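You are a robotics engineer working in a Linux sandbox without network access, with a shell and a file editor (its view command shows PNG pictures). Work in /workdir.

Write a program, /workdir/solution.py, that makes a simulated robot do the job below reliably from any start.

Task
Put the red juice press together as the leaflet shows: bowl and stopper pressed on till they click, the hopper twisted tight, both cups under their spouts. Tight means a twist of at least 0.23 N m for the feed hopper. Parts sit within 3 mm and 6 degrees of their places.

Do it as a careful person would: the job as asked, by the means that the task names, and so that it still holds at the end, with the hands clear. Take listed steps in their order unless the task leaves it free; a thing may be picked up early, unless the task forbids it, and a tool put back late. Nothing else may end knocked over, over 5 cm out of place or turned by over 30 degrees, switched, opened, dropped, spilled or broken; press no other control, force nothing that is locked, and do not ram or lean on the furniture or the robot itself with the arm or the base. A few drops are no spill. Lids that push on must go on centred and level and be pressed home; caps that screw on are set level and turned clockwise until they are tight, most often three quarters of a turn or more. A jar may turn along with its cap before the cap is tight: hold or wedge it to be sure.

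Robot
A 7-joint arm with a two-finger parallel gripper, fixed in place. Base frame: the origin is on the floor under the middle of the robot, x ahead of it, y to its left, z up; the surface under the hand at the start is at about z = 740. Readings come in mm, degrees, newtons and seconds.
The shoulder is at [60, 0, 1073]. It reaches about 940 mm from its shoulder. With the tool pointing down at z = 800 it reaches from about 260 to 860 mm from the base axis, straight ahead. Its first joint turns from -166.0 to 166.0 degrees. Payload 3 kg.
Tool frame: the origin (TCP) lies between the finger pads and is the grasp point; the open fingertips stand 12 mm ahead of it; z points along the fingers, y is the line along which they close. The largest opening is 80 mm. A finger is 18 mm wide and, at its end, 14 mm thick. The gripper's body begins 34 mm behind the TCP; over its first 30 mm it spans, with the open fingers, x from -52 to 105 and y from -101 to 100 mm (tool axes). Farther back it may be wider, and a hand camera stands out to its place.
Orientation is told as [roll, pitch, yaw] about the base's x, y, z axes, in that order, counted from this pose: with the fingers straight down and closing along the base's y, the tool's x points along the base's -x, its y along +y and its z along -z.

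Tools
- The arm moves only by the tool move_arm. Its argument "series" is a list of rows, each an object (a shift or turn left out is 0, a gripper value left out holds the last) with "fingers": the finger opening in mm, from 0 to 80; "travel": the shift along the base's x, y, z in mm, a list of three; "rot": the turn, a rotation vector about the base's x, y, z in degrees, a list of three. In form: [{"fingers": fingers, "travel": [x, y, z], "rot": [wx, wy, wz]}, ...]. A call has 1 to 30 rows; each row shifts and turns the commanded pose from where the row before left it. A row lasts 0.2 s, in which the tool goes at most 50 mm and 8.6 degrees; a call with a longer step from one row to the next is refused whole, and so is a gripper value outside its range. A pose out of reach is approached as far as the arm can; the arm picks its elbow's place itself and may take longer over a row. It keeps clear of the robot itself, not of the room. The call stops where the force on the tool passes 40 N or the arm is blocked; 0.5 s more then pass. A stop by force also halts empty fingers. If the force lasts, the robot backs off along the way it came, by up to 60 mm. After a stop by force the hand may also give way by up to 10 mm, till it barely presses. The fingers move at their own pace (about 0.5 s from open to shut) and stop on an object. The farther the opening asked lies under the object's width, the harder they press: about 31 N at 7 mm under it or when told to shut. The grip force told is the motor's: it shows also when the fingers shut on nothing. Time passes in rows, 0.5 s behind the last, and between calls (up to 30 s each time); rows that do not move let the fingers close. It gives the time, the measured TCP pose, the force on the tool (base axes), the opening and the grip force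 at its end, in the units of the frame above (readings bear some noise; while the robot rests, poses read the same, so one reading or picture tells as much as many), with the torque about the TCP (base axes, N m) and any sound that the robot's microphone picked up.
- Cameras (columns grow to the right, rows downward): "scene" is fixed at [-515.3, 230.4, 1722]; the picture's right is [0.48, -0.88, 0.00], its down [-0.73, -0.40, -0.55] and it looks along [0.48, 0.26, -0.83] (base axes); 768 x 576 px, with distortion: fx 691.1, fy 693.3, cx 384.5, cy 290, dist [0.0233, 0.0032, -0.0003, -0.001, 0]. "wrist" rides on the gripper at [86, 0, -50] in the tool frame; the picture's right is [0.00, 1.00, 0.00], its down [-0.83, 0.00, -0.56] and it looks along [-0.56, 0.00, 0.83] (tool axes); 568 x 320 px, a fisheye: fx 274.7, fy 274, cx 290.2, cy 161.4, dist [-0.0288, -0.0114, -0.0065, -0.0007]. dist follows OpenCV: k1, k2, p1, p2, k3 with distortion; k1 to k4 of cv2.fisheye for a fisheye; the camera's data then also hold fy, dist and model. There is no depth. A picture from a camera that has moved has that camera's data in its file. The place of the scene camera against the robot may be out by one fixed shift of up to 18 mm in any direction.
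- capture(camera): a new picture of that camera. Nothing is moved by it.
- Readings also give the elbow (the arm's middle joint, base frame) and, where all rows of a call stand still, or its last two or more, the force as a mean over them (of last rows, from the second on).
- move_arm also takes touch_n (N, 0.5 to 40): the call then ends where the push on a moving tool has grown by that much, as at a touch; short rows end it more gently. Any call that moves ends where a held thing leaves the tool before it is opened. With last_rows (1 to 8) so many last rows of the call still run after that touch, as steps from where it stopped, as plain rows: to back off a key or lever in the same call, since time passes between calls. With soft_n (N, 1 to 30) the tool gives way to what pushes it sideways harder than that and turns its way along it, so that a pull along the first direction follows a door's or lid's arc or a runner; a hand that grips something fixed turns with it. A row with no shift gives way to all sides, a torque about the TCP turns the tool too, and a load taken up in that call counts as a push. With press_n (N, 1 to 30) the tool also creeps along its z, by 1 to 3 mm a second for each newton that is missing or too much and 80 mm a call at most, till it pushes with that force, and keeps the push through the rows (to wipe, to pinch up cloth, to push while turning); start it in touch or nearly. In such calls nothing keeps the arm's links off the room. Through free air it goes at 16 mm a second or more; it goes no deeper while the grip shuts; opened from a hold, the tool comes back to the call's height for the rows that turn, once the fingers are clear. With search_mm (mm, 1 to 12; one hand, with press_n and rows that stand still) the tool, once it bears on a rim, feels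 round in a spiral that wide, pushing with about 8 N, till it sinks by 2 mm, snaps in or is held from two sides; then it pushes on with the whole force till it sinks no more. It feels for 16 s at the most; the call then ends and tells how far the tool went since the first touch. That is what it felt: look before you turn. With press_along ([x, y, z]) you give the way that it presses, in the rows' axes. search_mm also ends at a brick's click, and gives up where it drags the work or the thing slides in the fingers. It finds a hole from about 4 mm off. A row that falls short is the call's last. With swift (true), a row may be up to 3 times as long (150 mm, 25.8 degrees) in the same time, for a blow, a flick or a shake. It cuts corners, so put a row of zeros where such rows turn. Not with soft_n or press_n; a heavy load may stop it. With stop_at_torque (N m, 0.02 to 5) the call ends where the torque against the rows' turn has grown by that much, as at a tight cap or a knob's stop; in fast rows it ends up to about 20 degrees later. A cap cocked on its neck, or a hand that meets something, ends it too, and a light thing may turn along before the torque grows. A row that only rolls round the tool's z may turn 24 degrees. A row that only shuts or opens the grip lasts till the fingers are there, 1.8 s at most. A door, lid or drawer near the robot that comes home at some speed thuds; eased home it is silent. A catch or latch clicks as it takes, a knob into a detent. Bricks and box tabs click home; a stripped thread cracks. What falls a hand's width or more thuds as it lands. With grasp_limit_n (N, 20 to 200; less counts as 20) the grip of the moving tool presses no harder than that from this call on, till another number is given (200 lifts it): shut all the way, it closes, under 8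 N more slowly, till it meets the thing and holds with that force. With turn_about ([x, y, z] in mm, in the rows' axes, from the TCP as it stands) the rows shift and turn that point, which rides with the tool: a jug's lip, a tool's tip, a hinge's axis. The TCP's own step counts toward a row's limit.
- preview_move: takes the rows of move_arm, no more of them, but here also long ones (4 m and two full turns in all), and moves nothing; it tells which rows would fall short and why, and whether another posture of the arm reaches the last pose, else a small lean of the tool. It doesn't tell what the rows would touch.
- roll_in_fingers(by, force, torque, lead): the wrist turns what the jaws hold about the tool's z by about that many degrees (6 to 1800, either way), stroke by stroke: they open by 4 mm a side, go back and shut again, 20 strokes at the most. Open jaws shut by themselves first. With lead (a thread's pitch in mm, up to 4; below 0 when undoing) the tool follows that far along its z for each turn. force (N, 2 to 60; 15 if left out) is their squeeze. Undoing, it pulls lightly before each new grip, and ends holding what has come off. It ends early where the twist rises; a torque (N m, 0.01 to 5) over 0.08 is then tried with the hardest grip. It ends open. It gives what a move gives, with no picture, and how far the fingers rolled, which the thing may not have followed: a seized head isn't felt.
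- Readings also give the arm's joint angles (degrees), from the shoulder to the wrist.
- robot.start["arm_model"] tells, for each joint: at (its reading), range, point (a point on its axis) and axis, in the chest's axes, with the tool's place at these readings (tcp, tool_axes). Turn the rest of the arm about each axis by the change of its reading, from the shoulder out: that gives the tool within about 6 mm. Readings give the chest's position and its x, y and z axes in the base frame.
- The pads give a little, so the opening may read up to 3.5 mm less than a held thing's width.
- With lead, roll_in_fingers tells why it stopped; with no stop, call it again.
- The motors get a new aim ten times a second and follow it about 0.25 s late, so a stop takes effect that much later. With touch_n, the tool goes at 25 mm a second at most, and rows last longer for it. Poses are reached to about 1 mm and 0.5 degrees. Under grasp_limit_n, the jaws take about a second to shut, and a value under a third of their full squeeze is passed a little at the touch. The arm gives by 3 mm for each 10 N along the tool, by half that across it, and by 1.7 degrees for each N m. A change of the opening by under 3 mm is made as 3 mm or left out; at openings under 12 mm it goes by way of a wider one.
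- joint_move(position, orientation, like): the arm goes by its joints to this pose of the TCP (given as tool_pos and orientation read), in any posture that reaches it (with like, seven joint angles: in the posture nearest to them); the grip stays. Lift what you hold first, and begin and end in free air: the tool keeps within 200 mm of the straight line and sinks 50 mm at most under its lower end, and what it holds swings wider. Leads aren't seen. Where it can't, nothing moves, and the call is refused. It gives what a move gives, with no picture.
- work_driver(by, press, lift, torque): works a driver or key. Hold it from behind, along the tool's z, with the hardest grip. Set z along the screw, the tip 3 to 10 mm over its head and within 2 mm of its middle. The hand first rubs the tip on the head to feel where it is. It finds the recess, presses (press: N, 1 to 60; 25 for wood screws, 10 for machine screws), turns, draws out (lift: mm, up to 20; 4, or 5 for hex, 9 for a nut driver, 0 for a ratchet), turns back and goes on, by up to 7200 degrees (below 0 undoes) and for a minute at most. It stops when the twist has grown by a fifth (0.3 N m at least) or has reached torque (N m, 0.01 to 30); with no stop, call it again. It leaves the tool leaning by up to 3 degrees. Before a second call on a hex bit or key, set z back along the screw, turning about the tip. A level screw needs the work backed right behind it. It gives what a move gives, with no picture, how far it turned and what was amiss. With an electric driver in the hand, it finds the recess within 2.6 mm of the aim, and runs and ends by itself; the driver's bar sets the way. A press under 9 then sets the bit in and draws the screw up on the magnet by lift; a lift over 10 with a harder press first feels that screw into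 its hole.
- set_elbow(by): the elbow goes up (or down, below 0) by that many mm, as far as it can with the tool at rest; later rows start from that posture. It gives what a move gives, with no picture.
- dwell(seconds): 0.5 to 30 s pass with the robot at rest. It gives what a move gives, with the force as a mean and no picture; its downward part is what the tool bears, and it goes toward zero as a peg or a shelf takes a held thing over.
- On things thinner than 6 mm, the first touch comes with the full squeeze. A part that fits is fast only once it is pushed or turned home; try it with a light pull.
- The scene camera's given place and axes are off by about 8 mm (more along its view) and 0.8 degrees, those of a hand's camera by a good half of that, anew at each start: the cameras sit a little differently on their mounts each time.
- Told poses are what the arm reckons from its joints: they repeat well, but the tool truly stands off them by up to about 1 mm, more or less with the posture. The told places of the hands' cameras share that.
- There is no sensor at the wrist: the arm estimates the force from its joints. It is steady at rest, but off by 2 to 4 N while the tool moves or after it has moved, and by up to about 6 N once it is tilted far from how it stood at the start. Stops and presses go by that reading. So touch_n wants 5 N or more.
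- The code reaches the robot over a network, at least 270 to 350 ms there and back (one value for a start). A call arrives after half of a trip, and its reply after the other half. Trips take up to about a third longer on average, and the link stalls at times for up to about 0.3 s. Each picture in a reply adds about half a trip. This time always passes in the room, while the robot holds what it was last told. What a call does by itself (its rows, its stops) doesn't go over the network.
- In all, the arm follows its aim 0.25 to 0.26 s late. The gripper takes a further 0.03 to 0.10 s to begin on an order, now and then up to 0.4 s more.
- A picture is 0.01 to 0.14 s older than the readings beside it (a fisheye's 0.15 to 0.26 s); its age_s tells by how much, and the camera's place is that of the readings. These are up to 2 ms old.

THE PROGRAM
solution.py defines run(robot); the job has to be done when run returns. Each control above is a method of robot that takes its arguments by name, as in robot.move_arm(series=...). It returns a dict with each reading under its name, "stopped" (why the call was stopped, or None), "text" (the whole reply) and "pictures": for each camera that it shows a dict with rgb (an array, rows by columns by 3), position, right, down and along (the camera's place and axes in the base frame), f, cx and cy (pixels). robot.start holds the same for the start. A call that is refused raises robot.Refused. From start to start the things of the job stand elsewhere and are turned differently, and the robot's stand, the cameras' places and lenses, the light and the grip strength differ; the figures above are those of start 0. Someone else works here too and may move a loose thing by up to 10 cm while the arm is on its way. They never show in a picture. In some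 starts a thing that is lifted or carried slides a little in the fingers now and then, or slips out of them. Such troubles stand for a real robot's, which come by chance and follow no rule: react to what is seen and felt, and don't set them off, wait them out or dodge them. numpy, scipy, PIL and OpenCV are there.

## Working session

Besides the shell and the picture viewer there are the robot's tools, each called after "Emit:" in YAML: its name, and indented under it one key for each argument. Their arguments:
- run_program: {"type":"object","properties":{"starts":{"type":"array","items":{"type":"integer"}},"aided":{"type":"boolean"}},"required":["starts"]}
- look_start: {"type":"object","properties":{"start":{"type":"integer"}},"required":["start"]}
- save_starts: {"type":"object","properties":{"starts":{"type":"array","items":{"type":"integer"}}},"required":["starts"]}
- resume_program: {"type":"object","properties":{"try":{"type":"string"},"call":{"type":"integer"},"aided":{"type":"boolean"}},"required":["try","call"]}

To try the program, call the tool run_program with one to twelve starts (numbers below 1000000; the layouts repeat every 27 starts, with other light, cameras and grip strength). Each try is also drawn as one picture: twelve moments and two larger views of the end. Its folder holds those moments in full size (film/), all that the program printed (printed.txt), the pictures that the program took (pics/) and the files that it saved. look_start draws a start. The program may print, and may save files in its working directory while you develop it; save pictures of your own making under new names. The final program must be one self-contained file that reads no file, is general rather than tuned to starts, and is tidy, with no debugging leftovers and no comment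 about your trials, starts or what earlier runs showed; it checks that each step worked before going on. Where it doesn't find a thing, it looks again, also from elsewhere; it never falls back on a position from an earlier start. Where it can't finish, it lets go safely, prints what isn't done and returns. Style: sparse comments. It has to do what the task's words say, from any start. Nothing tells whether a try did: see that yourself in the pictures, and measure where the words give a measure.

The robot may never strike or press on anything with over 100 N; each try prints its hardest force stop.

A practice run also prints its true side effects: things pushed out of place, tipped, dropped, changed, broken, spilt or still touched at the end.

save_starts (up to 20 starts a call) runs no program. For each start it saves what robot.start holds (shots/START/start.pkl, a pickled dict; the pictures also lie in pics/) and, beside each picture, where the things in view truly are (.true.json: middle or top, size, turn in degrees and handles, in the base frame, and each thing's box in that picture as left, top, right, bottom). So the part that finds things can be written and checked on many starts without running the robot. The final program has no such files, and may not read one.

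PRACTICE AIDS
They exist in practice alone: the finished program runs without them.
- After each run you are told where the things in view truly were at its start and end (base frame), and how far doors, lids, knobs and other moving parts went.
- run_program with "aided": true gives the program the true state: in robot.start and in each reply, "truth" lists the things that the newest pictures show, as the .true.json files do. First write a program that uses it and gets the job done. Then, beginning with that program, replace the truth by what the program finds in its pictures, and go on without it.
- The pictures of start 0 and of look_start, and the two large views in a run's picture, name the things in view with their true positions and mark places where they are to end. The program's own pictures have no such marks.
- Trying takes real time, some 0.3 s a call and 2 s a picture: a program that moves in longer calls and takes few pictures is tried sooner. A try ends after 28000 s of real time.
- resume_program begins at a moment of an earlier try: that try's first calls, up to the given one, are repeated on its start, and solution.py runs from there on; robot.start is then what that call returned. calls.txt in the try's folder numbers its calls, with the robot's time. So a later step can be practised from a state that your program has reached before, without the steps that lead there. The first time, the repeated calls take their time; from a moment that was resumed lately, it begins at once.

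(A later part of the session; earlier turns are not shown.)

```bash
cd /workdir; cat src/5_arm.py src/6_parts.py; cat dev/harness.py; cat dev/lib.py; cat dev/s.sh dev/tr.sh dev/sub.py dev/mkresume.py dev/t28.py
```

```text
# ---------------------------------------------------------------- the arm

class Kinematics:
    def __init__(self, start):
        model, chest = start['arm_model'], np.array(start['chest axes']).T
        self.zero, self.range = np.array(model['at']), np.array(model['range'])
        self.points = np.array(model['point']) @ chest.T + start['chest position']
        self.axes = unit(np.array(model['axis']) @ chest.T)
        self.tcp = chest @ model['tcp'] + start['chest position']
        self.tool = chest @ np.array(model['tool_axes']).T
        self.shoulder = self.points[0]

    def forward(self, joints):
        R, t, points, axes = np.tile(np.eye(3), (len(joints), 1, 1)), np.zeros((len(joints), 3)), [], []
        for point, axis, angle in zip(self.points, self.axes, (joints - self.zero).T):
            points.append(R @ point + t)
            axes.append(R @ axis)
            R = R @ turn(angle[:, None] * axis)
            t = points[-1] - R @ point
        return R @ self.tcp + t, R @ self.tool, np.stack(points, 1), np.stack(axes, 1)

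    def links(self, joints):
        tcp, tool, points, axes = self.forward(joints)
        forearm = points[:, 5, None] - FOREARM[:, :1] * axes[:, 4, None] + FOREARM[:, 1:] * axes[:, 5, None]
        return np.concatenate([forearm, tcp[:, None] - tool[:, None, :, 2] * [[200], [250]]], 1)

    def solve(self, poses):
        """Elbow-up postures for the poses, and how many degrees each has to spare (below 0: out of reach)."""
        place, axes = poses[:, :3, 3], poses[:, :3, :3]
        joints = np.tile([0.0, 25, 0, 105, 0, 50, 0], (len(poses), 1))
        joints[:, 0] = heading(place - self.shoulder)
        joints[:, 6] = wrap(joints[:, 0] - yaw_and_swing(axes)[0], -45)
        for step in range(24):
            tcp, tool, points, hinges = self.forward(joints)
            error = np.c_[(place - tcp) / 300, np.radians(turn_of(axes @ tool.transpose(0, 2, 1)))]
            J = np.concatenate([np.cross(hinges, tcp[:, None] - points) / 300, hinges], 2).transpose(0, 2, 1)
            pull = -np.radians(joints) * [0, 0, 0.5, 0, 0.15, 0, 0] * (step < 18)
            wanted = error[..., None] - J @ pull[..., None]
            move = pull + (J.transpose(0, 2, 1) @ np.linalg.solve(J @ J.transpose(0, 2, 1) + 2e-4 * np.eye(6), wanted))[..., 0]
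            joints = joints + np.degrees(move * np.minimum(1, 0.4 / (np.abs(move).max(1, keepdims=True) + 1e-9)))
            joints[:, 3] = np.maximum(joints[:, 3], 30)
        low, high = self.range.T.copy()
        low[3:6], high[4] = (38, -100, 6), 100
        spare = np.minimum(joints - low, high - joints).min(1) - 4
        return joints, np.where(np.linalg.norm(error, axis=1) < 0.005, spare, -90)


class Arm:
    def __init__(self, robot):
        self.robot, self.kinematics = robot, Kinematics(robot.start)
        self.reply, self.held_width, self.snaps, self.popped = robot.start, None, 0, False
        self.aim = self.tool

    @property
    def tool(self):
        axes = Rotation.from_euler('xyz', self.reply['orientation'], degrees=True).as_matrix()
        return pose(self.reply['tool_pos'], axes @ FINGERS_DOWN)

    @property
    def force(self):
        return np.array(self.reply['ft_force'])

    def bearing(self, place):
        return heading(place - self.kinematics.shoulder)

    def distance(self, place):
        return np.linalg.norm((place - self.kinematics.shoulder)[..., :2], axis=-1)

    def listen(self, reply):
        """A catch snaps as it takes and pops as it opens."""
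        heard = str(reply.get('heard'))
        self.snaps += 'snap' in heard
        self.popped |= 'pop' in heard
        return reply

    def capture(self, camera):
        return self.listen(self.robot.capture(camera=camera))['pictures'][camera]

    def note(self, reply):
        self.reply = self.listen(reply)
        if reply['stopped'] or any(key.startswith('out of reach') for key in reply):
            self.aim = self.tool
        if self.held_width is not None and ('left the tool' in str(reply['stopped']) or abs(reply['opening'] - self.held_width) > 2.8):
            self.held_width = None
            raise Trouble('it slipped out of the fingers')
        return reply['stopped']

    def rows_to(self, poses, speed):
        rows, last = [], self.aim
        for T in poses:
            shift, spin = T[:3, 3] - last[:3, 3], turn_of(T[:3, :3] @ last[:3, :3].T)
            # Far round to the side, the elbow needs time to keep clear of the robot's body.
            slower = 2 if abs(self.bearing(T[:3, 3])) > 105 else 1
            count = int(slower * max(np.linalg.norm(shift) / speed, np.linalg.norm(spin) / 8.5)) + 1
            rows += [{'travel': (shift / count).tolist(), 'rot': (spin / count).tolist()}] * count
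            last = T
        return rows

    def move(self, *poses, speed=40, **options):
        """Goes straight from pose to pose; tells why it stopped, if it did."""
        rows = self.rows_to(poses, speed)
        if 'fingers' in options:
            rows[0] = dict(rows[0], fingers=float(options.pop('fingers')))
        self.aim = poses[-1]
        for first in range(0, len(rows), 30):
            if self.note(self.robot.move_arm(series=rows[first:first + 30], **options)):
                break
        return self.reply['stopped']

    def touch(self, place, speed, force=6):
        """Goes straight for the place, without turning; tells whether something stopped it."""
        start, way = self.aim, unit(place - self.aim[:3, 3])
        stopped = self.move(pose(place, start[:3, :3]), speed=speed, touch_n=force)
        if "row's line" in str(stopped):
            self.aim = shifted(start, way * (way @ (self.tool - start)[:3, 3]))
        return bool(stopped)

    def sync(self, tool):
        """In free air the tool stands at its aim, so a reading corrects what is known of that."""
        share = 0.5 if self.is_at(self.aim, 1.5) else 1.0
        spin = turn(share * turn_of(tool[:3, :3] @ self.aim[:3, :3].T))
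        self.aim = pose((self.aim + share * (tool - self.aim))[:3, 3], spin @ self.aim[:3, :3])

    def raise_elbow(self):
        """The elbow drifts sideways over many moves, but the room for the forearm is judged with it up."""
        joints = np.array([self.reply['joint angles'], self.kinematics.solve(self.aim[None])[0][0]])
        elbows = self.kinematics.forward(joints)[2][:, 3]
        # With the upper arm near the vertical, this would turn the shoulder half round.
        if apart(*elbows) > 60 and joints[:, 1].min() > 15:
            self.note(self.robot.set_elbow(by=100))

    def fingers(self, opening):
        """Moves the fingers and waits till they rest."""
        for _ in range(4):
            before = self.reply['opening']
            self.note(self.robot.move_arm(series=[{'fingers': float(opening)}]))
            if min(abs(self.reply['opening'] - before), abs(self.reply['opening'] - opening)) < 0.6:
                break

    def pushing(self):
        """The way to press so that the yielding arm pushes straight down."""
        return unit(polar(-0.13, self.bearing(self.aim[:3, 3]), -1))

    def bear_down(self, force):
        """Pushes down from a touch, up to that force or till a catch takes."""
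        snaps, idle = self.snaps, self.force[2]
        for _ in range(12):
            missing = min(force + idle, 35) - self.force[2]
            if missing < 2 or self.snaps > snaps or self.move(shifted(self.aim, self.pushing() * min(missing / 2.6, 3)), speed=2):
                break
        debug('pressed', self.tool[2, 3], self.force, self.snaps > snaps, self.force @ polar(1, self.bearing(self.aim[:3, 3])), self.distance(self.aim[:3, 3]))

    def press_home(self):
        start = self.aim
        self.bear_down(33)
        self.move(pose([*start[:2, 3], self.tool[2, 3] + 0.5], start[:3, :3]), speed=5)

    def pull_up(self, height):
        goal = self.tool[2, 3] + height
        for _ in range(14):
            if self.tool[2, 3] > goal or self.move(shifted(self.aim, -2 * self.pushing()), speed=1):
                break

    def twist(self, angle, axis, force, torque, pace=3.0):
        """Turns the tool round an upright axis while it presses down; tells whether the torque stopped it."""
        count = int(np.ceil(abs(angle) / pace))
        poses = [turned(self.aim, angle * (i + 1) / count, axis) for i in range(count)]
        stopped = self.move(*poses, press_n=force, press_along=self.pushing().tolist(), stop_at_torque=torque)
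        debug('twisted', self.tool, self.force, self.reply['torque'], str(stopped)[:30])
        return 'torque' in str(stopped)

    def ease_off(self):
        """Takes the push off after a twist."""
        for _ in range(4):
            if self.force[2] > 4:
                self.move(shifted(self.aim, -self.pushing() * (self.force[2] - 1) / 2.4), speed=5)
        self.aim = self.tool

    def can_follow(self, poses):
        rows = self.rows_to(poses, 400)
        try:
            return 'would fall short' not in self.listen(self.robot.preview_move(series=self.merged(rows)))
        except self.robot.Refused:
            return False

    @staticmethod
    def merged(rows):
        """Joins equal rows into long ones."""
        groups = []
        for row in rows:
            if groups and groups[-1][0] is row:
                groups[-1][1] += 1
            else:
                groups.append([row, 1])
        return [{key: [v * count for v in row[key]] for key in row} for row, count in groups]

    def arc(self, start, goal, fineness=1):
        """Poses on a curve round the shoulder, turning the way that the last joint allows."""
        ends, shoulder = [], self.kinematics.shoulder
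        joint7 = self.reply['joint angles'][6]
        for T, middle in ((start, -joint7), (goal, 45)):
            yaw, tip = yaw_and_swing(T[:3, :3])
            bearing = self.bearing(T[:3, 3])
            ends.append(np.r_[self.distance(T[:3, 3]), bearing, T[2, 3], wrap(yaw - bearing, middle), tip])
        count = int(fineness * (np.abs(ends[1] - ends[0])[:4] / [120, 12, 120, 40]).max()) + 1
        return [pose(polar(*v[:3]) + shoulder * [1, 1, 0], turn(v[4:]) @ tool_axes(v[1] + v[3]))
                for v in np.linspace(*ends, count + 1)[1:]]

    def change_posture(self, T, like=None):
        angles = Rotation.from_matrix(T[:3, :3] @ FINGERS_DOWN).as_euler('xyz', degrees=True)
        options = {} if like is None else {'like': like.tolist()}
        try:
            reply = self.robot.joint_move(position=T[:3, 3].tolist(), orientation=angles.tolist(), **options)
        except self.robot.Refused:
            return False
        self.aim = T
        return not self.note(reply)

    def is_at(self, T, within=4.0):
        return (np.linalg.norm(self.tool[:3, 3] - T[:3, 3]) < within
                and np.linalg.norm(turn_of(self.tool[:3, :3] @ T[:3, :3].T)) < within)


# ---------------------------------------------------------------- the parts

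class Grip:
    """A place on a part for the pads, which meet it so far ahead of the TCP. Inner grips spread the fingers."""

    def __init__(self, height, width, cost=0.0, radius=0.0, ahead=0.0, inner=False):
        self.height, self.width, self.cost, self.radius, self.ahead, self.inner = height, width, cost, radius, ahead, inner
        self.loose = width - 22 if inner else min(80, width + 20)
        self.tight = min(80, width + 9) if inner else 0

    def grasp(self, lean):
        return backed(pose((0, self.radius, self.height), tool_axes(0, lean)), self.ahead)

    def suits(self, shape, lean):
        T = self.grasp(lean)
        coming = min(shape.distance(carry(backed(T, by), hand_skin(self.loose, 3))).min() for by in (0, 8, 16, 28))
        holding = shape.distance(carry(T, hand_skin(self.width + (-9 if self.inner else 7), 3))).min()
        return coming > 2 and holding > 0 and (abs(lean) <= 25 or not self.inner)


class Part:
    """The seat is its place on the motor; it comes into that from so far above. Rests are the tilts that it can lie at."""

    def __init__(self, name, shape, seat=(0, 0, 0), entry=0, grips=(), rests=(), plain=None):
        self.name, self.shape, self.seat, self.entry, self.grips, self.rests = name, shape, pose(seat), entry, grips, rests
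        self.plain, self.is_keyed = plain or shape, shape is BOWL
        self.rim = {BOWL: 2, STRAINER: 4, AUGER: 17, STOPPER: 5}.get(shape, entry)
        self.pose, self.home, self.lost_at, self.seated, self.failed_grasps = None, None, None, False, []
        self.clicks = shape in (BOWL, STOPPER)
        self.is_fast = not self.clicks and shape is not HOPPER

    @property
    def middle(self):
        return carry(self.pose, self.shape.middle)

    @property
    def top(self):
        return carry(self.pose, 2 * self.shape.middle)

    @cached_property
    def holds(self):
        leans = np.r_[-170:-50:10, -50:50:5, 50:181:10]
        return [(grip, lean) for grip in self.grips for lean in leans if grip.suits(self.plain, lean)]

    def spin_for(self, grasp):
        """The turn round its own axis, if that is free, which brings the pads onto the y axis of a goal."""
        return pose(axes=rz(0 if self.is_keyed else 90 - heading(grasp[:3, 1])))


def wall_grips(height, radius, thickness, cost, ahead=3):
    return [Grip(height, thickness, cost, side * radius, ahead) for side in (-1, 1)]


def leaflet_steps():
    cup = [Grip(49, 55.6), Grip(57, 56.2, 0.7), Grip(64, 56.4, 1.5), Grip(36, 54.6, 1), Grip(10, 52.6, 4)]
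    bowl = [Grip(74, 75.8, ahead=6, inner=True), Grip(75, 75.8, 1, ahead=7, inner=True), *wall_grips(75, 53.9, 3.2, 8)]
    cage = [Grip(62, 65.9, ahead=5, inner=True), *wall_grips(63, 48.6, 4.7, 8), *wall_grips(3, 48.6, 4.7, 10)]
    strainer = [Grip(69, 51, ahead=3.5, inner=True), *wall_grips(69, 42.1, 6.2, 8), Grip(12, 69, 10, ahead=4)]
    return [
        Part('juice cup', JUICE_CUP, (*GREEN_RING, 12), 7, cup, (88, 180)),
        Part('pulp cup', PULP_CUP, (*GREY_RING, 12), 7, cup, (88, 180)),
        Part('bowl', BOWL, (0, 0, 98), 30, bowl, (90, 180), PLAIN_BOWL),
        Part('wiper cage', CAGE, (0, 0, 103), 77, cage, (90, 180)),
        Part('strainer', STRAINER, (0, 0, 103), 77, strainer, (79, 180)),
        Part('auger', AUGER, (0, 0, 111), 69, [Grip(66, 13.5, ahead=4), Grip(67, 13.5, 1, ahead=6), Grip(22, 55, 6, ahead=4)], (70, 90, 116), PLAIN_AUGER),
        Part('hopper', HOPPER, (0, 0, 172), 10, [Grip(54, 48.3), Grip(70, 55, 6, ahead=3)], (118,)),
        Part('pusher', PUSHER, (0, 0, 188), 58, [Grip(73, 26.8, ahead=4), Grip(74, 26.8, 1, ahead=6), Grip(30, 38.6, 5), Grip(8, 38.6, 6)], (80, 130, 180)),
        Part('stopper', STOPPER, (*SOCKET, 117), 8, [Grip(19, 17.6, ahead=3.5), Grip(19, 17.6, 3, ahead=6), Grip(12.5, 17.6, 6, ahead=10.5)], (90, 180))]


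# ================= development harness (not part of the final program)
import pickle as _pk, time as _tm
_TN={'juice cup':'juice cup','pulp cup':'pulp cup','bowl':'juicing bowl','wiper cage':'wiper cage','strainer':'strainer basket','auger':'auger','hopper':'feed hopper','pusher':'pusher','stopper':'spout stopper','motor':'juicer motor'}
_S={'truth':{},'log':[],'job':None,'t0':_tm.process_time(),'n':0,'events':[]}
_F=open('debug.txt','w'); _T=open('trace.txt','w'); _print=print
def print(*a): _print(*a); _print(*a,file=_F,flush=True)
def _dbg(*a): _print(*a,file=_F,flush=True)
def _fmt(a,part):
    if isinstance(a,Part): return a.name
    if isinstance(a,np.ndarray) and a.shape==(4,4):
        s=f'<{a[:3,3].round(1)} {turn_of(a[:3,:3]).round(1) if a[2,2]>0 else np.r_[yaw_and_swing(a[:3,:3])[0],yaw_and_swing(a[:3,:3])[1][:2]].round(1)}'
        t=_S['truth'].get(_TN[part.name]) if part is not None and part.name in _TN else None
        if t and a[2,3]>500:
            off={'motor':[0,-27,64],'bowl':[0,-11,41]}.get(part.name,part.shape.middle)
            s+=f" err{(carry(a,np.array(off,float))-t['centre']).round(1)} tilt {between(a[:3,2],UP):.0f}/{t['tilt']}"+(f" yaw {wrap(heading(a[:3,0])-t['yaw']):.1f}" if part.name in('motor','bowl') else '')
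        return s+'>'
    if isinstance(a,np.ndarray): return str(a.round(2))
    if isinstance(a,(float,np.floating)): return f'{a:.2f}'
    return str(a)
def debug(*args):
    job=_S['job']; part=next((a for a in args if isinstance(a,Part)),job.bench.motor if args[0] in('motor','calibrated','check motor') else None)
    _S['events'].append((len(_S['log']),[a.name if isinstance(a,Part) else a.copy() if isinstance(a,np.ndarray) else a for a in args],None if job.in_hand is None else job.in_hand.copy(),[(t.pose,t.home,t.seated) for t in (job.bench.motor,job.bench.leaflet,*job.bench.parts)],job.bench.area))
    _dbg(f"  [{_S['n']} p{len(_S['log'])} {job.arm.reply['time']:.0f}s c{_tm.process_time()-_S['t0']:.0f}]",*[_fmt(a,part) for a in args])
def _watch(r):
    job=_S['job']
    if job is None or not job.held or 'tool_pos' not in r or not r.get('truth'): _S['rel']=None if job is None or not job.held else _S.get('rel'); return
    t=next((t for t in r['truth'] if t['name']==_TN[job.held.name]),None)
    if t is None: return
    R=Rotation.from_euler('xyz',r['orientation'],degrees=True).as_matrix()@FINGERS_DOWN; rel=(np.array(t['centre'])-r['tool_pos'])@R
    if _S.get('rel') is not None and apart(rel,_S['rel'])>2.5: _dbg('    SLIDE',job.held.name,_S['n'],(rel-_S['rel']).round(1),'tilt',t['tilt'],'z',t['centre'][2]); _S['rel']=rel
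    if _S.get('rel') is None: _S['rel']=rel
class _Spy:
    def __init__(s,robot): s._r=robot; s.start=robot.start; s.Refused=robot.Refused
    def __getattr__(s,name):
        f=getattr(s._r,name)
        def call(**kw):
            _S['n']+=1; r=f(**kw)
            if isinstance(r,dict):
                for t in r.get('truth',[]) or []: _S['truth'][t['name']]=t
                _watch(r)
                if 'tool_pos' in r:
                    tr={t['name']:t for t in r.get('truth',[]) or []}
                    _print(_S['n'],name,{k:v for k,v in kw.items() if k!='series'},np.round(np.sum([w.get('travel',[0,0,0]) for w in kw['series']],0),1) if 'series' in kw else '',f"t{r['time']:.1f}",r['tool_pos'],r['orientation'],'F',r['ft_force'],r['torque'],'o',r['opening'],'J',np.round(r['joint angles']).astype(int).tolist(),*[f"{k[-6:]} {tr[k]['centre']} {tr[k]['yaw']}/{tr[k]['tilt']}" for k in ('juicing bowl','feed hopper','spout stopper') if k in tr],r.get('heard') or '',file=_T,flush=True)
                if name=='capture':
                    a=_S['job'].arm; c=r['pictures'][kw['camera']]
                    _S['log'].append((kw['camera'],dict(c,rgb=cv2.imencode('.png',c['rgb'])[1]),r.get('truth',[]),a.tool,a.reply['opening']))
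                if 'joint angles' in r and _S['job'] is not None:
                    j=np.array(r['joint angles']); K=_S['job'].arm.kinematics; room=_S['job'].bench.arm_room(j[None],_S['job'].held)[0]
                    if room<5 or j[5]<3: _dbg('    POSTURE',j,'room',round(float(room)),_S['n'])
                if r.get('heard'): _dbg('    HEARD',r['heard'],_S['n'])
                if r.get('stopped') and 'as much as' not in r['stopped']: _dbg('    STOP',r['stopped'][:90],_S['n'])
                if name=="set_elbow": _dbg("    ELBOW",r["joint angles"],_S["n"])
                if name=="joint_move": _dbg('    joint_move',r['joint angles'])
                if name=='preview_move' and 'would fall short' in r: _dbg('    short:',str(r['would fall short'])[:150])
            return r
        return call
_run,_init=run,Job.__init__
def _init2(self,robot): _init(self,robot); _S['job']=self
Job.__init__=_init2
def run(robot):
    np.set_printoptions(suppress=True,linewidth=200)
    try: _run(_Spy(robot))
    finally: _pk.dump((_S['log'],_S['events'],_S['job'].mount,{k:v for k,v in robot.start.items() if k!='pictures'}),open('log2.pkl','wb'))
import glob,pickle,sys,time,os
_src=''.join(open(f).read() for f in sorted(glob.glob('/workdir/src/*.py')))
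exec(compile(_src,'solution','exec'))
def debug(*a): pass
np.set_printoptions(suppress=True,precision=2,linewidth=200)
NAMES={'juicer motor':MOTOR,'juice cup':JUICE_CUP,'pulp cup':PULP_CUP,'juicing bowl':BOWL,'wiper cage':CAGE,'strainer basket':STRAINER,'auger':AUGER,'feed hopper':HOPPER,'pusher':PUSHER,'spout stopper':STOPPER,'juicer leaflet':LEAFLET}
def tpose(t):
    R=rz(t['yaw']); c=np.array(t['centre']); off={'juicer motor':[0,27,0],'juicing bowl':[0,11,0]}.get(t['name'],[0,0,0])
    c=c+R@off; c[2]=t['foot_top_z'][0]; return pose(c,R)
def loadlog(f,mount=None):
    log,st=pickle.load(open(f,'rb')); mount=np.zeros(6) if mount is None else mount; truth={}
    for l in log: truth.update({t['name']:t for t in l[2]})
    return [(l[0],View(l[1],mount,l[3],l[4])) for l in log if l[1]['model']=='fisheye'],truth,mount,st
def draw(v,items,k=2,gain=1.3):
    im=np.clip(v.lens['rgb'][...,::-1]*gain*(0.6+0.4*v.free[...,None]),0,255).astype(np.uint8); im=cv2.resize(im,None,fx=k,fy=k,interpolation=cv2.INTER_CUBIC)
    for sh,T,*col in items:
        p,_=sh.outline(carry(inverse(T),v.place))
        for u in v.project(carry(T,p)): cv2.circle(im,tuple(int(a) for a in np.round(((u+.5)*k-.5)*8)),6,col[0] if col else (255,0,255),-1,cv2.LINE_AA,3)
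    return np.ascontiguousarray(im[::-1,::-1])
def sheet(ims,cols,out='/workdir/dev/a.png'):
    ims=list(ims)
    while len(ims)%cols: ims.append(ims[0]*0)
    cv2.imwrite(out,np.vstack([np.hstack(ims[i:i+cols]) for i in range(0,len(ims),cols)]))

class Log:
    def __init__(s,run):
        s.log,s.events,s.mount,s.start=pickle.load(open(f'/workdir/runs/{run}/log2.pkl','rb'))
    def view(s,p):
        l=s.log[p-1]; return View(dict(l[1],rgb=cv2.imdecode(l[1]['rgb'],1)),s.mount,l[3],l[4])
    def truth(s,p):
        t={}
        for l in s.log[:p]: t.update({x['name']:x for x in l[2]})
        return t
    def bench(s,p,which=-1):
        e=[e for e in s.events if e[0]<=p][which]; b=Bench(Kinematics(s.start)); b.area=e[4]
        for t,(T,h,sd) in zip((b.motor,b.leaflet,*b.parts),e[3]): t.pose,t.home,t.seated=T,h,sd
        return b
# usage: s.sh run pattern
grep -E "$2" /workdir/runs/$1/debug.txt | sed -E 's/ +/ /g; s/\[ /[/g; s/stopped in row/row/' | cut -c1-${3:-200}
# usage: tr.sh run from to
awk -v a=$2 -v b=$3 '$1>=a && $1<=b' /workdir/runs/$1/trace.txt | sed -E 's/ +/ /g; s/move_arm//; s/\.0([],])/\1/g; s/, /,/g; s/.press_along[^]]*\]//; s/ (g bowl|hopper) / /g; s/ ?topper .*\/[0-9]+//' | cut -c1-${4:-220}
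def sub(p,a,b):
    p='/workdir/src/'+[f for f in __import__('os').listdir('/workdir/src') if f.startswith(str(p))][0]
    s=open(p).read(); assert s.count(a)==1,(p,a,s.count(a)); open(p,'w').write(s.replace(a,b))
def between_(p,a,b,new):
    p='/workdir/src/'+[f for f in __import__('os').listdir('/workdir/src') if f.startswith(str(p))][0]
    s=open(p).read(); i=s.index(a); j=s.index(b,i) if b else len(s); open(p,'w').write(s[:i]+new+s[j:])
exec(open('/workdir/dev/lib.py').read())
import base64,re
L=Log(sys.argv[1]); k=[i for i,e in enumerate(L.events) if ' '.join(str(x) for x in e[1][:2]).startswith(sys.argv[2])][int(sys.argv[3]) if len(sys.argv)>3 else 0]; e=L.events[k]
line=[l for l in open(f'/workdir/runs/{sys.argv[1]}/debug.txt') if l.startswith('  [') and ' p' in l[:12]][k]; print(line[:100])
state=[(T,h,sd) for T,h,sd in e[3]]
blob=base64.b64encode(pickle.dumps((L.start,L.mount,state,e[4]))).decode()
name=str(e[1][1]) if isinstance(e[1][1],str) else ''
open('/workdir/dev/resume.py','w').write(f'''
import base64
_st,_mount,_state,_area=_pk.loads(base64.b64decode("{blob}"))
_K=Kinematics
def Kinematics(start): return _K(_st)
def _survey(self):
    b=self.bench; self.mount[:]=_mount; b.area=_area
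    for t,(T,h,sd) in zip((b.motor,b.leaflet,*b.parts),_state): t.pose,t.home,t.seated=T,h,sd
    for p in b.parts: p.is_fast=p.is_fast or (p.seated and not (p.name=='hopper' and p.name=='{name}'))
    self.twists=int(b.hopper.is_fast)
    if {e[1][0]=='survey'}: b.fence([p.home for p in b.parts if p.home is not None] + [b.motor.pose[:3,3] + polar(110, angle) for angle in range(0, 360, 45)])
    self.arm.note(self.robot.move_arm(series=[{{}}])); self.arm.aim=self.arm.tool
Job.survey=_survey
''')
exec(open('/workdir/dev/lib.py').read())
L=Log('062_start124'); T=tpose(L.truth(65)['juicing bowl']); vs=[L.view(p) for p in (63,64,65)]
T,q=fit(BOWL,T,vs,[2,2,.3,0,0,3],(3,3)); print(q,match(BOWL,T,vs),match(PLAIN_BOWL,T,vs))
for v in vs:
    p,t,s,c=BOWL.template(carry(inverse(T),v.place),1); uv=v.project(carry(T,s)); seen=v.sample(v.colour,uv)[0]
    g=c[:,0]<-0.3
    print(len(s),g.sum(),'smoke',np.median(seen[~g],0),likeness(seen,c)[~g].mean(),'green',np.median(seen[g],0),likeness(seen,c)[g].mean())
sheet([draw(v,[],1) for v in vs]+[draw(v,[(BOWL,T)],1) for v in vs],3)
```

```bash
cd /workdir; sh dev/tr.sh 062_start120 384 450 230
```

```text
384  {'touch_n': 6} [ 0. 0. -20.] t658.5 [555,573.1,955.1] [-0.1,0,169.1] F [-0.6,1.3,2.3] [0.05,-0.03,0.18] o 80.0 J [31,49,30,67,-23,70,-110] [547,565,879] -46.0/0 [555,573,952] -76.0/0 
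385  {} [-0.3 -0.3 -3. ] t659.8 [554.7,572.6,954.8] [-0.1,0,169.1] F [-1.1,-1.6,6.5] [0.21,0.03,0.16] o 80.0 J [31,49,30,67,-23,69,-110] [547,565,879] -46.0/0 [555,573,952] -76.0/0 
386  {} [-0.3 -0.3 -3. ] t661.0 [554.7,572.6,954.8] [-0.1,0.1,169.1] F [-1.8,-2.7,11.1] [0.17,0.06,0.16] o 80.0 J [31,49,30,67,-24,69,-110] [547,565,879] -46.0/0 [555,573,952] -76.0/0 
387  {} [-0.3 -0.3 -3. ] t662.3 [554.7,572.6,954.8] [-0.1,0,169.1] F [-0.2,-0.2,15.2] [0.07,0.18,0.16] o 80.0 J [31,49,30,67,-23,69,-110] [547,565,879] -46.0/0 [555,573,952] -76.0/0 
388  {} [-0.2 -0.2 -1.9] t663.3 [554.7,572.6,954.8] [-0.1,0,169.1] F [-0.5,-0.8,18.4] [0.04,0.2,0.16] o 80.0 J [31,49,30,67,-23,69,-110] [547,565,879] -46.0/0 [555,573,952] -76.0/0 
389  {} [0 0 0] t664.6 [554.7,572.6,954.8] [-0.1,0,169.1] F [-0.3,-0.6,18.4] [0.02,0.22,0.17] o 56.9 J [31,49,30,67,-23,69,-110] [547,565,879] -46.0/0 [555,573,952] -76.0/0 
390  {} [0 0 0] t666.1 [554.7,572.6,954.8] [-0.1,0,169.1] F [-0.4,-0.6,18.4] [0.01,0.21,0.16] o 53.8 J [31,49,30,67,-23,69,-110] [547,565,879] -46.0/0 [555,573,952] -76.0/0 
391  {} [0 0 0] t667.2 [554.7,572.6,954.8] [-0.1,0,169.1] F [-0.4,-0.5,18.4] [0.01,0.21,0.16] o 51.1 J [31,49,30,67,-23,69,-110] [547,565,879] -46.0/0 [555,573,952] -76.0/0 
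392  {} [0 0 0] t668.8 [554.7,572.6,954.8] [-0.2,0,169.1] F [-0.4,-0.5,18.4] [0.02,0.21,0.16] o 49.5 J [31,49,30,67,-23,69,-110] [547,565,879] -46.0/0 [555,573,952] -76.0/0 
393  {} [0 0 0] t669.8 [554.7,572.6,954.8] [-0.2,0,169.1] F [-0.3,-0.5,18.4] [0.03,0.2,0.18] o 49.5 J [31,49,30,67,-23,69,-110] [547,565,879] -46.0/0 [555,573,952] -76.0/0 
394  {} [0 0 0] t671.1 [554.8,572.9,954.7] [-0.2,0.1,169.1] F [-0.3,1.3,18.2] [-0.08,0.15,0.13] o 48.8 J [31,49,30,67,-23,69,-110] [547,565,879] -46.0/0 [555,573,951] -76.0/0 pop
395  {} [0 0 0] t672.1 [554.8,572.9,954.7] [-0.2,0.1,169.1] F [-0.3,1.2,18.2] [-0.16,0.11,0.14] o 48.8 J [31,49,30,67,-23,69,-110] [547,565,879] -46.0/0 [555,573,951] -76.0/0 
396  {} [0.6 0.7 7.1] t673.3 [554.8,573,954.7] [-0.2,0.1,169.1] F [-1.5,-0.3,8.2] [0.03,-0.01,0.14] o 48.8 J [31,49,30,67,-23,69,-110] [547,565,879] -46.0/0 [555,573,951] -76.0/0 
397  {} [0.3 0.3 3. ] t674.4 [554.8,573,954.7] [-0.2,0,169.1] F [-0.8,0.6,4.4] [0.09,-0.07,0.13] o 48.8 J [31,49,30,67,-23,69,-110] [547,565,879] -46.0/0 [555,573,951] -76.0/0 
398  {} [0.1 0.1 1.4] t675.4 [554.8,573,954.7] [-0.2,0,169.1] F [-0.4,0.8,0.6] [0.13,-0.12,0.12] o 48.8 J [30,49,30,67,-23,69,-110] [547,565,879] -46.0/0 [555,573,951] -76.0/0 
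399  {} [0 0 0] t676.7 [555,573,955.3] [-0.2,0.1,169.1] F [-0.2,-0.6,1.3] [0.22,-0.04,0.14] o 79.6 J [31,49,30,67,-23,69,-110] [547,565,879] -46.0/0 [555,573,951] -76.0/0 
400  {} [-0. -0.2 65. ] t678.7 [554.5,572.9,1020.1] [-0.2,0,169.1] F [-1.2,-0.7,2.2] [0.05,-0.17,-0.01] o 79.6 J [31,47,30,62,-22,77,-111] [547,565,879] -46.0/0 [555,573,951] -76.0/0 
402  {} [21.1 24.3 13.2] t681.9 [576.2,597.3,1034.5] [0.4,14,-130.6] F [-1,2,1.5] [-0.29,0.01,0.23] o 79.6 J [24,46,39,69,-32,61,-166] [547,565,879] -46.0/0 [555,573,951] -76.0/0 
403 set_elbow {'by': 100} t683.5 [575.4,597.2,1034.4] [0.3,14.1,-130.7] F [-2.5,0.8,3.6] [-0.25,-0.11,0.17] o 79.6 J [38,40,16,70,-13,57,-174] [547,565,879] -46.0/0 [555,573,951] -76.0/0 
406  {} [ 42. -78.4 -15.6] t687.9 [617.8,518.6,1017.8] [0,0.1,138.9] F [0.2,-0.7,0] [-0.03,-0.01,0.2] o 79.6 J [41,45,3,60,-2,76,-95] [547,565,879] -46.0/0 [555,573,951] -76.0/0 
409  {} [-146.5 -42.9 -25.4] t692.2 [471.5,475.2,993.5] [-0.1,-14.2,49.2] F [-0.9,0,1.1] [0.09,-0.15,0.23] o 79.6 J [58,13,-10,119,3,35,-2] [547,565,879] -46.0/0 [555,573,951] -76.0/0 
412  {} [ 21.2 151.3 25.6] t696.4 [492.8,626.6,1017.6] [-0.1,0.1,-41] F [-0.1,-1.9,1.5] [0.02,-0.09,-0.04] o 79.6 J [67,46,-20,59,15,77,90] [547,565,879] -46.0/0 [555,573,951] -76.0/0 
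414  {} [0 0 0] t699.2 [492.2,627.2,1018.1] [-0.1,0.1,-40.7] F [-0.5,-1,1.3] [-0.07,-0.11,-0.06] o 79.6 J [67,46,-20,59,15,77,90] [547,565,879] -46.0/0 [555,573,951] -76.0/0 
416  {} [ 62.4 -53.8 23.7] t703.5 [554.7,574.3,1041.5] [-0.1,0.1,63.2] F [0.6,-1.1,1.1] [0.09,0.05,0.22] o 79.6 J [53,44,-6,58,4,79,-16] [547,565,879] -46.0/0 [555,573,951] -76.0/0 
417  {'touch_n': 8} [ 0.2 -0.7 -24.8] t705.3 [555.3,573.3,1017.1] [-0.1,0.1,63] F [-1.4,0.6,1.5] [-0.05,-0.19,0.21] o 79.6 J [53,44,-6,62,4,75,-16] [547,565,879] -46.0/0 [555,573,951] -76.0/0 
419  {} [-0.1 -0.2 -5.2] t706.9 [555.2,573.4,1011.7] [-0.1,0.2,63] F [-0.4,0,3.2] [0.03,-0.12,0.21] o 79.6 J [53,44,-6,62,4,74,-16] [547,565,879] -46.0/0 [555,573,951] -76.0/0 
420  {'touch_n': 6} [ 0. 0. -45.] t709.8 [555.3,572.9,967.4] [-0.1,0.1,63] F [-0.4,-0.5,2.6] [0.08,-0.05,0.14] o 79.6 J [53,45,-5,66,4,69,-16] [547,565,879] -46.0/0 [555,573,951] -76.0/0 
422  {'touch_n': 6} [ 0. 0. -20.] t713.3 [555.2,573.3,954.7] [0,-0.2,63] F [-0.2,0.1,2.7] [-0.05,-0.06,0.04] o 79.6 J [52,46,-5,68,4,67,-16] [547,565,879] -46.0/0 [555,573,951] -77.0/0 
423  {} [-0.3 -0.3 -3. ] t714.6 [555.1,573.1,954.7] [-0.1,-0.4,63] F [-0.7,0.8,7.5] [0.02,-0.14,0.05] o 79.6 J [52,45,-5,68,4,66,-16] [547,565,879] -46.0/0 [555,573,951] -77.0/0 
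424  {} [-0.3 -0.3 -3. ] t715.8 [555.1,573.1,954.7] [-0.1,-0.5,63] F [-1.5,0.2,12.3] [0.01,-0.17,0.05] o 79.6 J [52,45,-5,68,4,66,-16] [547,565,879] -46.0/0 [555,573,951] -77.0/0 
425  {} [-0.3 -0.3 -3. ] t717.1 [555.1,573.1,954.6] [-0.1,-0.5,63] F [-2.5,-0.8,16.8] [-0.03,-0.11,0.04] o 79.6 J [52,45,-5,68,4,66,-16] [547,565,879] -46.0/0 [555,573,951] -77.0/0 
426  {} [-0.1 -0.1 -1.5] t718.1 [555.1,573.2,954.6] [-0.1,-0.6,63] F [-3.5,-2.1,20.1] [-0.06,-0.12,0.05] o 79.6 J [52,45,-5,68,4,66,-16] [547,565,879] -46.0/0 [555,573,951] -77.0/0 
427  {} [0 0 0] t719.4 [555.1,573.2,954.6] [0,-0.5,62.9] F [-3.2,-2.5,20] [-0.11,-0.25,0.04] o 56.6 J [52,45,-5,68,4,66,-16] [547,565,879] -46.0/0 [555,573,951] -77.0/0 
428  {} [0 0 0] t720.4 [555.1,573.2,954.6] [-0.1,-0.5,62.9] F [-2.7,-2.4,20.1] [0.03,-0.01,0.05] o 53.8 J [52,45,-5,68,4,66,-16] [547,565,879] -46.0/0 [555,573,951] -77.0/0 
429  {} [0 0 0] t721.9 [555.2,573.2,954.6] [0,-0.5,62.9] F [-4.2,-1.9,19.8] [-0.15,-0.35,0.04] o 50.7 J [52,45,-5,68,4,66,-16] [547,565,879] -46.0/0 [555,573,951] -77.0/0 
430  {} [0 0 0] t723.0 [555.2,573.2,954.6] [-0.1,-0.5,62.9] F [-3.5,-1.9,19.7] [-0.05,-0.12,0.06] o 48.8 J [52,45,-5,68,4,66,-16] [547,565,879] -46.0/0 [555,573,951] -77.0/0 
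431  {} [0 0 0] t724.1 [555.2,573.2,954.6] [-0.1,-0.5,62.9] F [-3.6,-1.9,19.8] [-0.03,-0.14,0.05] o 48.8 J [52,45,-5,68,4,66,-16] [547,565,879] -46.0/0 [555,573,951] -77.0/0 
432  {} [0 0 0] t725.6 [555.2,573.2,954.6] [-0.1,-0.5,62.9] F [-3.7,-2.1,20] [-0.03,-0.15,0.04] o 48.8 J [52,45,-5,68,4,66,-16] [547,565,879] -46.0/0 [555,573,951] -77.0/0 
433  {'press_n': 5,,'stop_at_torque': 0.5} [-0.5 0.8 0. ] t729.3 [555.1,574.1,953.4] [0,-0.4,23.2] F [-2.4,-1.7,5.6] [-0.11,-0.42,0.19] o 48.8 J [56,46,-11,68,8,67,22] [546,566,879] -49.0/0 [555,574,950] -116.0/0 
434  {} [0.2 0.2 2. ] t730.5 [555.1,574.1,953.4] [0,-0.4,23.2] F [-1.9,-1.2,1.9] [-0.07,-0.44,0.15] o 48.8 J [56,46,-11,68,8,67,22] [546,566,879] -49.0/0 [555,574,950] -116.0/0 
435  {} [0.2 0.2 2. ] t731.7 [555.6,574.2,953.8] [0,-0.1,23.2] F [-1.6,-1.8,-3.4] [-0.23,-0.14,0.16] o 48.8 J [56,46,-11,67,8,67,22] [546,566,880] -49.0/0 [555,574,951] -116.0/0 
436  {} [0.2 0.2 2. ] t733.0 [556.3,574,955.4] [-0.1,0.1,23.2] F [0.2,-2.4,-5] [-0.21,0.01,0.13] o 48.8 J [56,46,-11,66,8,68,22] [547,566,881] -48.0/1 [556,574,952] -116.0/1 
437  {} [0.2 0.2 2. ] t734.2 [556.6,574.9,957.5] [0.4,-0.1,23.2] F [-0.8,-1.1,-5.3] [0.07,-0.16,0.09] o 48.8 J [56,46,-10,66,8,68,22] [547,568,883] -48.0/1 [556,575,954] -116.0/1 
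438  {} [-0. -0. 0.] t735.3 [556.7,574.9,957.4] [0.4,-0.1,25.2] F [-1.4,0.3,-3.5] [-0.09,-0.16,0.09] o 48.8 J [56,46,-10,66,8,68,20] [547,567,883] -46.0/1 [556,575,954] -114.0/1 
439  {'touch_n': 9} [ -2.1 -2.4 -24.8] t739.1 [555.5,573.6,954.7] [0,-0.6,25.2] F [-1.3,-0.1,1] [-0.2,-0.11,0.1] o 48.8 J [56,46,-10,68,8,67,21] [547,566,881] -46.0/0 [555,574,952] -114.0/0 
440  {} [-0.3 -0.3 -3. ] t740.3 [555.7,573.6,954.6] [0,-0.5,25.2] F [-2.1,-1.3,4.1] [-0.38,-0.33,0.07] o 48.8 J [56,46,-10,68,8,67,20] [547,566,880] -46.0/0 [555,574,952] -114.0/0 
441  {} [-0.3 -0.3 -3. ] t741.6 [555.6,573.6,954.6] [0,-0.5,25.2] F [-1.8,-1.5,9.1] [-0.45,-0.26,0.07] o 48.8 J [56,46,-10,68,8,67,20] [547,566,880] -46.0/0 [555,574,951] -114.0/0 
442  {} [-0.3 -0.3 -3. ] t742.8 [555.7,573.7,954.5] [0,-0.5,25.2] F [-2.5,-2.3,13.3] [-0.53,-0.19,0.08] o 48.8 J [56,46,-10,68,8,67,21] [547,566,880] -46.0/0 [555,574,951] -114.0/0 
443  {} [-0.3 -0.3 -3. ] t744.1 [555.6,573.3,954.4] [0.2,-0.6,25.2] F [-1.9,-1.4,17.9] [-0.54,-0.12,0.08] o 48.8 J [56,46,-10,68,8,66,20] [547,565,880] -46.0/0 [555,573,951] -114.0/0 
444  {} [-0.3 -0.3 -3. ] t745.4 [555.2,574,953.1] [0,-0.6,25.2] F [1.9,-0.9,1.8] [-0.01,0.16,0.04] o 48.8 J [56,46,-10,68,8,66,21] [546,566,879] -46.0/0 [555,574,950] -114.0/0 
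445  {'press_n': 29,,'stop_at_torque': 2} [-0.8 -0.2 0. ] t751.2 [555.3,573.6,954.7] [-0.1,-0.7,74.5] F [-1.1,-1.8,30.9] [-0.07,0.28,-0.34] o 48.8 J [50,45,-1,68,1,66,-26] [547,565,879] -46.0/0 [555,573,952] -65.0/0 snap
446  {} [ 1. 1.2 12.4] t752.7 [555.5,573.5,954.7] [0,-0.7,74.9] F [-3.6,-1.2,12.2] [-0.24,-0.11,0.03] o 48.8 J [49,45,0,68,1,66,-26] [547,565,879] -46.0/0 [555,573,952] -65.0/0 
447  {} [0.4 0.5 4.6] t753.8 [555.5,573.5,954.7] [-0.1,-0.7,75] F [-3.4,0.2,8.7] [-0.12,-0.14,0.08] o 48.8 J [49,45,0,68,0,66,-26] [547,565,879] -46.0/0 [555,573,952] -65.0/0 
448  {} [0.3 0.3 3.2] t754.8 [555.5,573.6,954.8] [0,-0.5,75] F [-3.1,-2.7,4.7] [0,-0.12,0.1] o 48.8 J [49,45,0,68,0,66,-26] [547,565,879] -46.0/0 [555,573,952] -65.0/0 
449  {} [0.1 0.2 1.5] t755.9 [555.7,573.8,955.8] [0.1,-0.4,75.1] F [-1.9,-2.3,1.5] [-0.02,-0.03,0.08] o 48.8 J [49,46,0,68,0,67,-26] [547,565,879] -46.0/0 [555,574,953] -65.0/0 
450  {} [0 0 0] t757.1 [556.2,574.4,956.7] [0.1,-0.4,75.1] F [-0.7,0.8,2.1] [-0.04,-0.16,0.05] o 79.6 J [49,46,0,67,0,67,-26] [547,565,879] -46.0/0 [555,573,952] -65.0/0 
```

```bash
cd /workdir; sh dev/s.sh 062_start124 "motor|calib|survey|locate|search|leaflet" 170 | head -40; python dev/t28.py
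```

```text
 [10 p4 11s c2] motor <[426.7 457.8 738.5] [-0. -0. -45.2] err[2.6 -3.2 -1.5] tilt 0/0 yaw 0.8> 0.52 0.24
 [28 p10 36s c6] leaflet <[487. 808.9 738.5] [0. 0. -44.7]> 0.11
 [43 p15 59s c9] calibrated <[424. 461.5 738.7] [-0. -0. -45.6] err[48.7 27.6 -1.3] tilt 0/0 yaw -2.6> 0.42 [2.88 2.6 -1.75 0.36 0.26 0.56]
 [43 p15 59s c11] survey juice cup <[128.8 434.3 744.7] [9.7 -9. 0. ] err[-0.8 0.2 -1.2] tilt 13/14> 0.22
 [43 p15 59s c13] survey bowl <[213.1 744.2 747.4] [-0. -0. -150.7] err[-0.3 -0.2 -0.6] tilt 0/0 yaw 0.3> 0.11
 [43 p15 59s c14] survey strainer <[619.1 100. 746.9] [-0. 0. 0.] err[-0.9 2. -1.1] tilt 0/0> 0.41
 [43 p15 59s c16] survey auger <[491.7 265.2 747. ] [0. -0. -140.6] err[-1.3 1.2 -1. ] tilt 0/0> 0.22
 [43 p15 59s c17] survey hopper <[784.7 234.2 742.8] [-0.6 6.2 0. ] err[0.7 1.6 -3.4] tilt 6/6> 0.35
 [43 p15 59s c17] survey stopper <[316.4 618.2 747.2] [-0. 0. -0.] err[-0.6 0.2 -0.8] tilt 0/0> 0.72
 [43 p15 59s c18] survey pulp cup <[410.9 140.7 743.8] [10.2 -10. 0. ] err[-0.3 0.4 -2.3] tilt 14/14> 0.33
 [43 p15 59s c19] survey wiper cage <[70.1 616.8 747.3] [0. 0. 0.] err[0.1 -0.2 -0.7] tilt 0/0> 0.37
 [43 p15 59s c19] survey pusher <[618.8 314.3 747.3] [-0. 0. -0.] err[-1.2 1.3 -0.7] tilt 0/0> 0.29
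 [52 p18 86s c23] locate juice cup <[128. 434.4 744.1] [9.7 -8.7 0. ] err[-1.4 0.3 -1.9] tilt 13/14> 0.23
 [86 p24 148s c25] check motor <[425.7 459.1 738.9] [-0. -0. -44.7] err[50.7 24.9 -1.1] tilt 0/0 yaw -1.7> 0.09
 [95 p27 165s c26] check motor <[373.7 435.1 738.7] [-0. 0. -43.3] err[-0.8 0.4 -1.3] tilt 0/0 yaw -0.3> 0.68
 [104 p30 180s c29] locate juice cup <[178. 496.3 747.1] [0. -0. -0.] err[-1. 0.3 -0.9] tilt 0/0> 0.35
 [129 p35 226s c32] check motor <[373.8 435.3 738.5] [-0. 0. -43.3] err[-0.7 0.7 -1.5] tilt 0/0 yaw -0.3> 0.65
 [141 p39 243s c36] search juice cup <[200.4 476.5 771. ] [-53.2 -68.7 3.3] err[-0.8 0.4 -2. ] tilt 87/88> 0.21
 [150 p42 260s c38] locate juice cup <[200.8 476.5 771.5] [-47.2 -73.3 -4.1] err[-0.6 0.3 -1.8] tilt 87/88> 0.20
 [180 p48 315s c43] locate juice cup <[121.8 435.7 743.6] [8.7 -7.8 0.1] err[-1. 0.3 -1.1] tilt 12/12> 0.22
 [196 p51 346s c44] motor <[373.4 435. 738.9] [-0. 0. -43.2] err[-1.1 0.3 -1.1] tilt 0/0 yaw -0.2> 0.74 [-0.35 -0.36 0.4 ]
 [211 p54 371s c45] check motor <[373.9 435.2 738.4] [-0. 0. -43.3] err[-0.6 0.6 -1.6] tilt 0/0 yaw -0.3> 0.58
 [220 p57 386s c47] locate pulp cup <[410.9 140.4 744.4] [10. -10.1 -0. ] err[-0.4 0.2 -1.7] tilt 14/14> 0.19
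 [236 p60 415s c48] motor <[373.8 435.5 738.5] [-0. -0. -43.3] err[-0.7 0.8 -1.5] tilt 0/0 yaw -0.3> 0.54 [-0.08 0.23 0.03]
 [250 p62 435s c49] check motor <[373.9 435.4 738.7] [-0. 0. -43.4] err[-0.7 0.8 -1.3] tilt 0/0 yaw -0.4> 0.53
 [263 p65 450s c55] locate bowl <[212.7 744.1 747.2] [0. -0. -151.] err[-0.7 -0.3 -0.8] tilt 0/0 yaw -0.0> 0.09
 [275 p69 467s c63] search bowl <[213.1 744.3 747.3] [0. -0. -151.] err[-0.3 -0.1 -0.7] tilt 0/0 yaw 0.0> 0.12
 [284 p72 482s c67] locate bowl <[212.8 744.3 747.3] [0. -0. -151.2] err[-0.5 -0.1 -0.7] tilt 0/0 yaw -0.2> 0.09
 [315 p82 538s c87] search bowl <[213.1 744.3 829. ] [132.3 0. 0. ] err[13.2 -2.3 -1. ] tilt 180/0 yaw 103.3> 0.10
 [324 p85 567s c91] locate bowl <[212.9 744.4 747.2] [0. -0. -151.1] err[-0.4 0. -0.8] tilt 0/0 yaw -0.1> 0.09
 [354 p95 621s c109] search bowl <[213.4 744.5 747.2] [0. -0. -150.9] err[0. 0.1 -0.8] tilt 0/0 yaw 0.1> 0.10
 [363 p98 648s c113] locate bowl <[212.8 744.3 747.3] [0. -0. -151.1] err[-0.5 -0.1 -0.7] tilt 0/0 yaw -0.1> 0.09
 [393 p108 702s c132] search bowl <[213.2 744.4 828.9] [131.8 0. 0. ] err[13.4 -2.2 -1.1] tilt 180/0 yaw 102.8> 0.10
 [403 p111 731s c136] locate bowl <[212.9 744.4 747.3] [0. -0. -151.2] err[-0.4 0. -0.7] tilt 0/0 yaw -0.2> 0.09
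 [433 p121 785s c154] search bowl <[213.1 744.5 747.1] [-0. -0. -151.2] err[-0.2 0.1 -0.9] tilt 0/0 yaw -0.2> 0.10
 [442 p124 812s c158] locate bowl <[213. 744.2 747.3] [0. -0. -151.] err[-0.4 -0.2 -0.7] tilt 0/0 yaw -0.0> 0.09
 [472 p134 866s c178] search bowl <[213.1 744.2 829. ] [129.2 0. 0. ] err[13.6 -2.9 -1. ] tilt 180/0 yaw 100.2> 0.11
 [482 p137 896s c183] locate bowl <[212.7 744.5 747.4] [-0. 0. -150.9] err[-0.7 0.1 -0.6] tilt 0/0 yaw 0.1> 0.09
 [495 p141 913s c190] search bowl <[212.8 743.9 747.4] [-0. -0. -151.1] err[-0.5 -0.5 -0.6] tilt 0/0 yaw -0.1> 0.11
 [504 p144 931s c195] locate bowl <[213. 744.3 747.3] [-0. 0. -151.] err[-0.3 -0. -0.7] tilt 0/0 yaw -0.0> 0.09
0.389440664019321 0.11279485185439272 0.17188888675258412
26 14 smoke [-0.06  0.   -0.45] 0.5542825 green [-0.06 -0.06 -0.61] 0.06478195
26 14 smoke [ 0.03 -0.02 -0.41] 0.39671442 green [-0.05 -0.07 -0.55] 0.06356582
26 14 smoke [-0.03 -0.01 -0.43] 0.43224952 green [-0.06 -0.06 -0.6 ] 0.064623624
```

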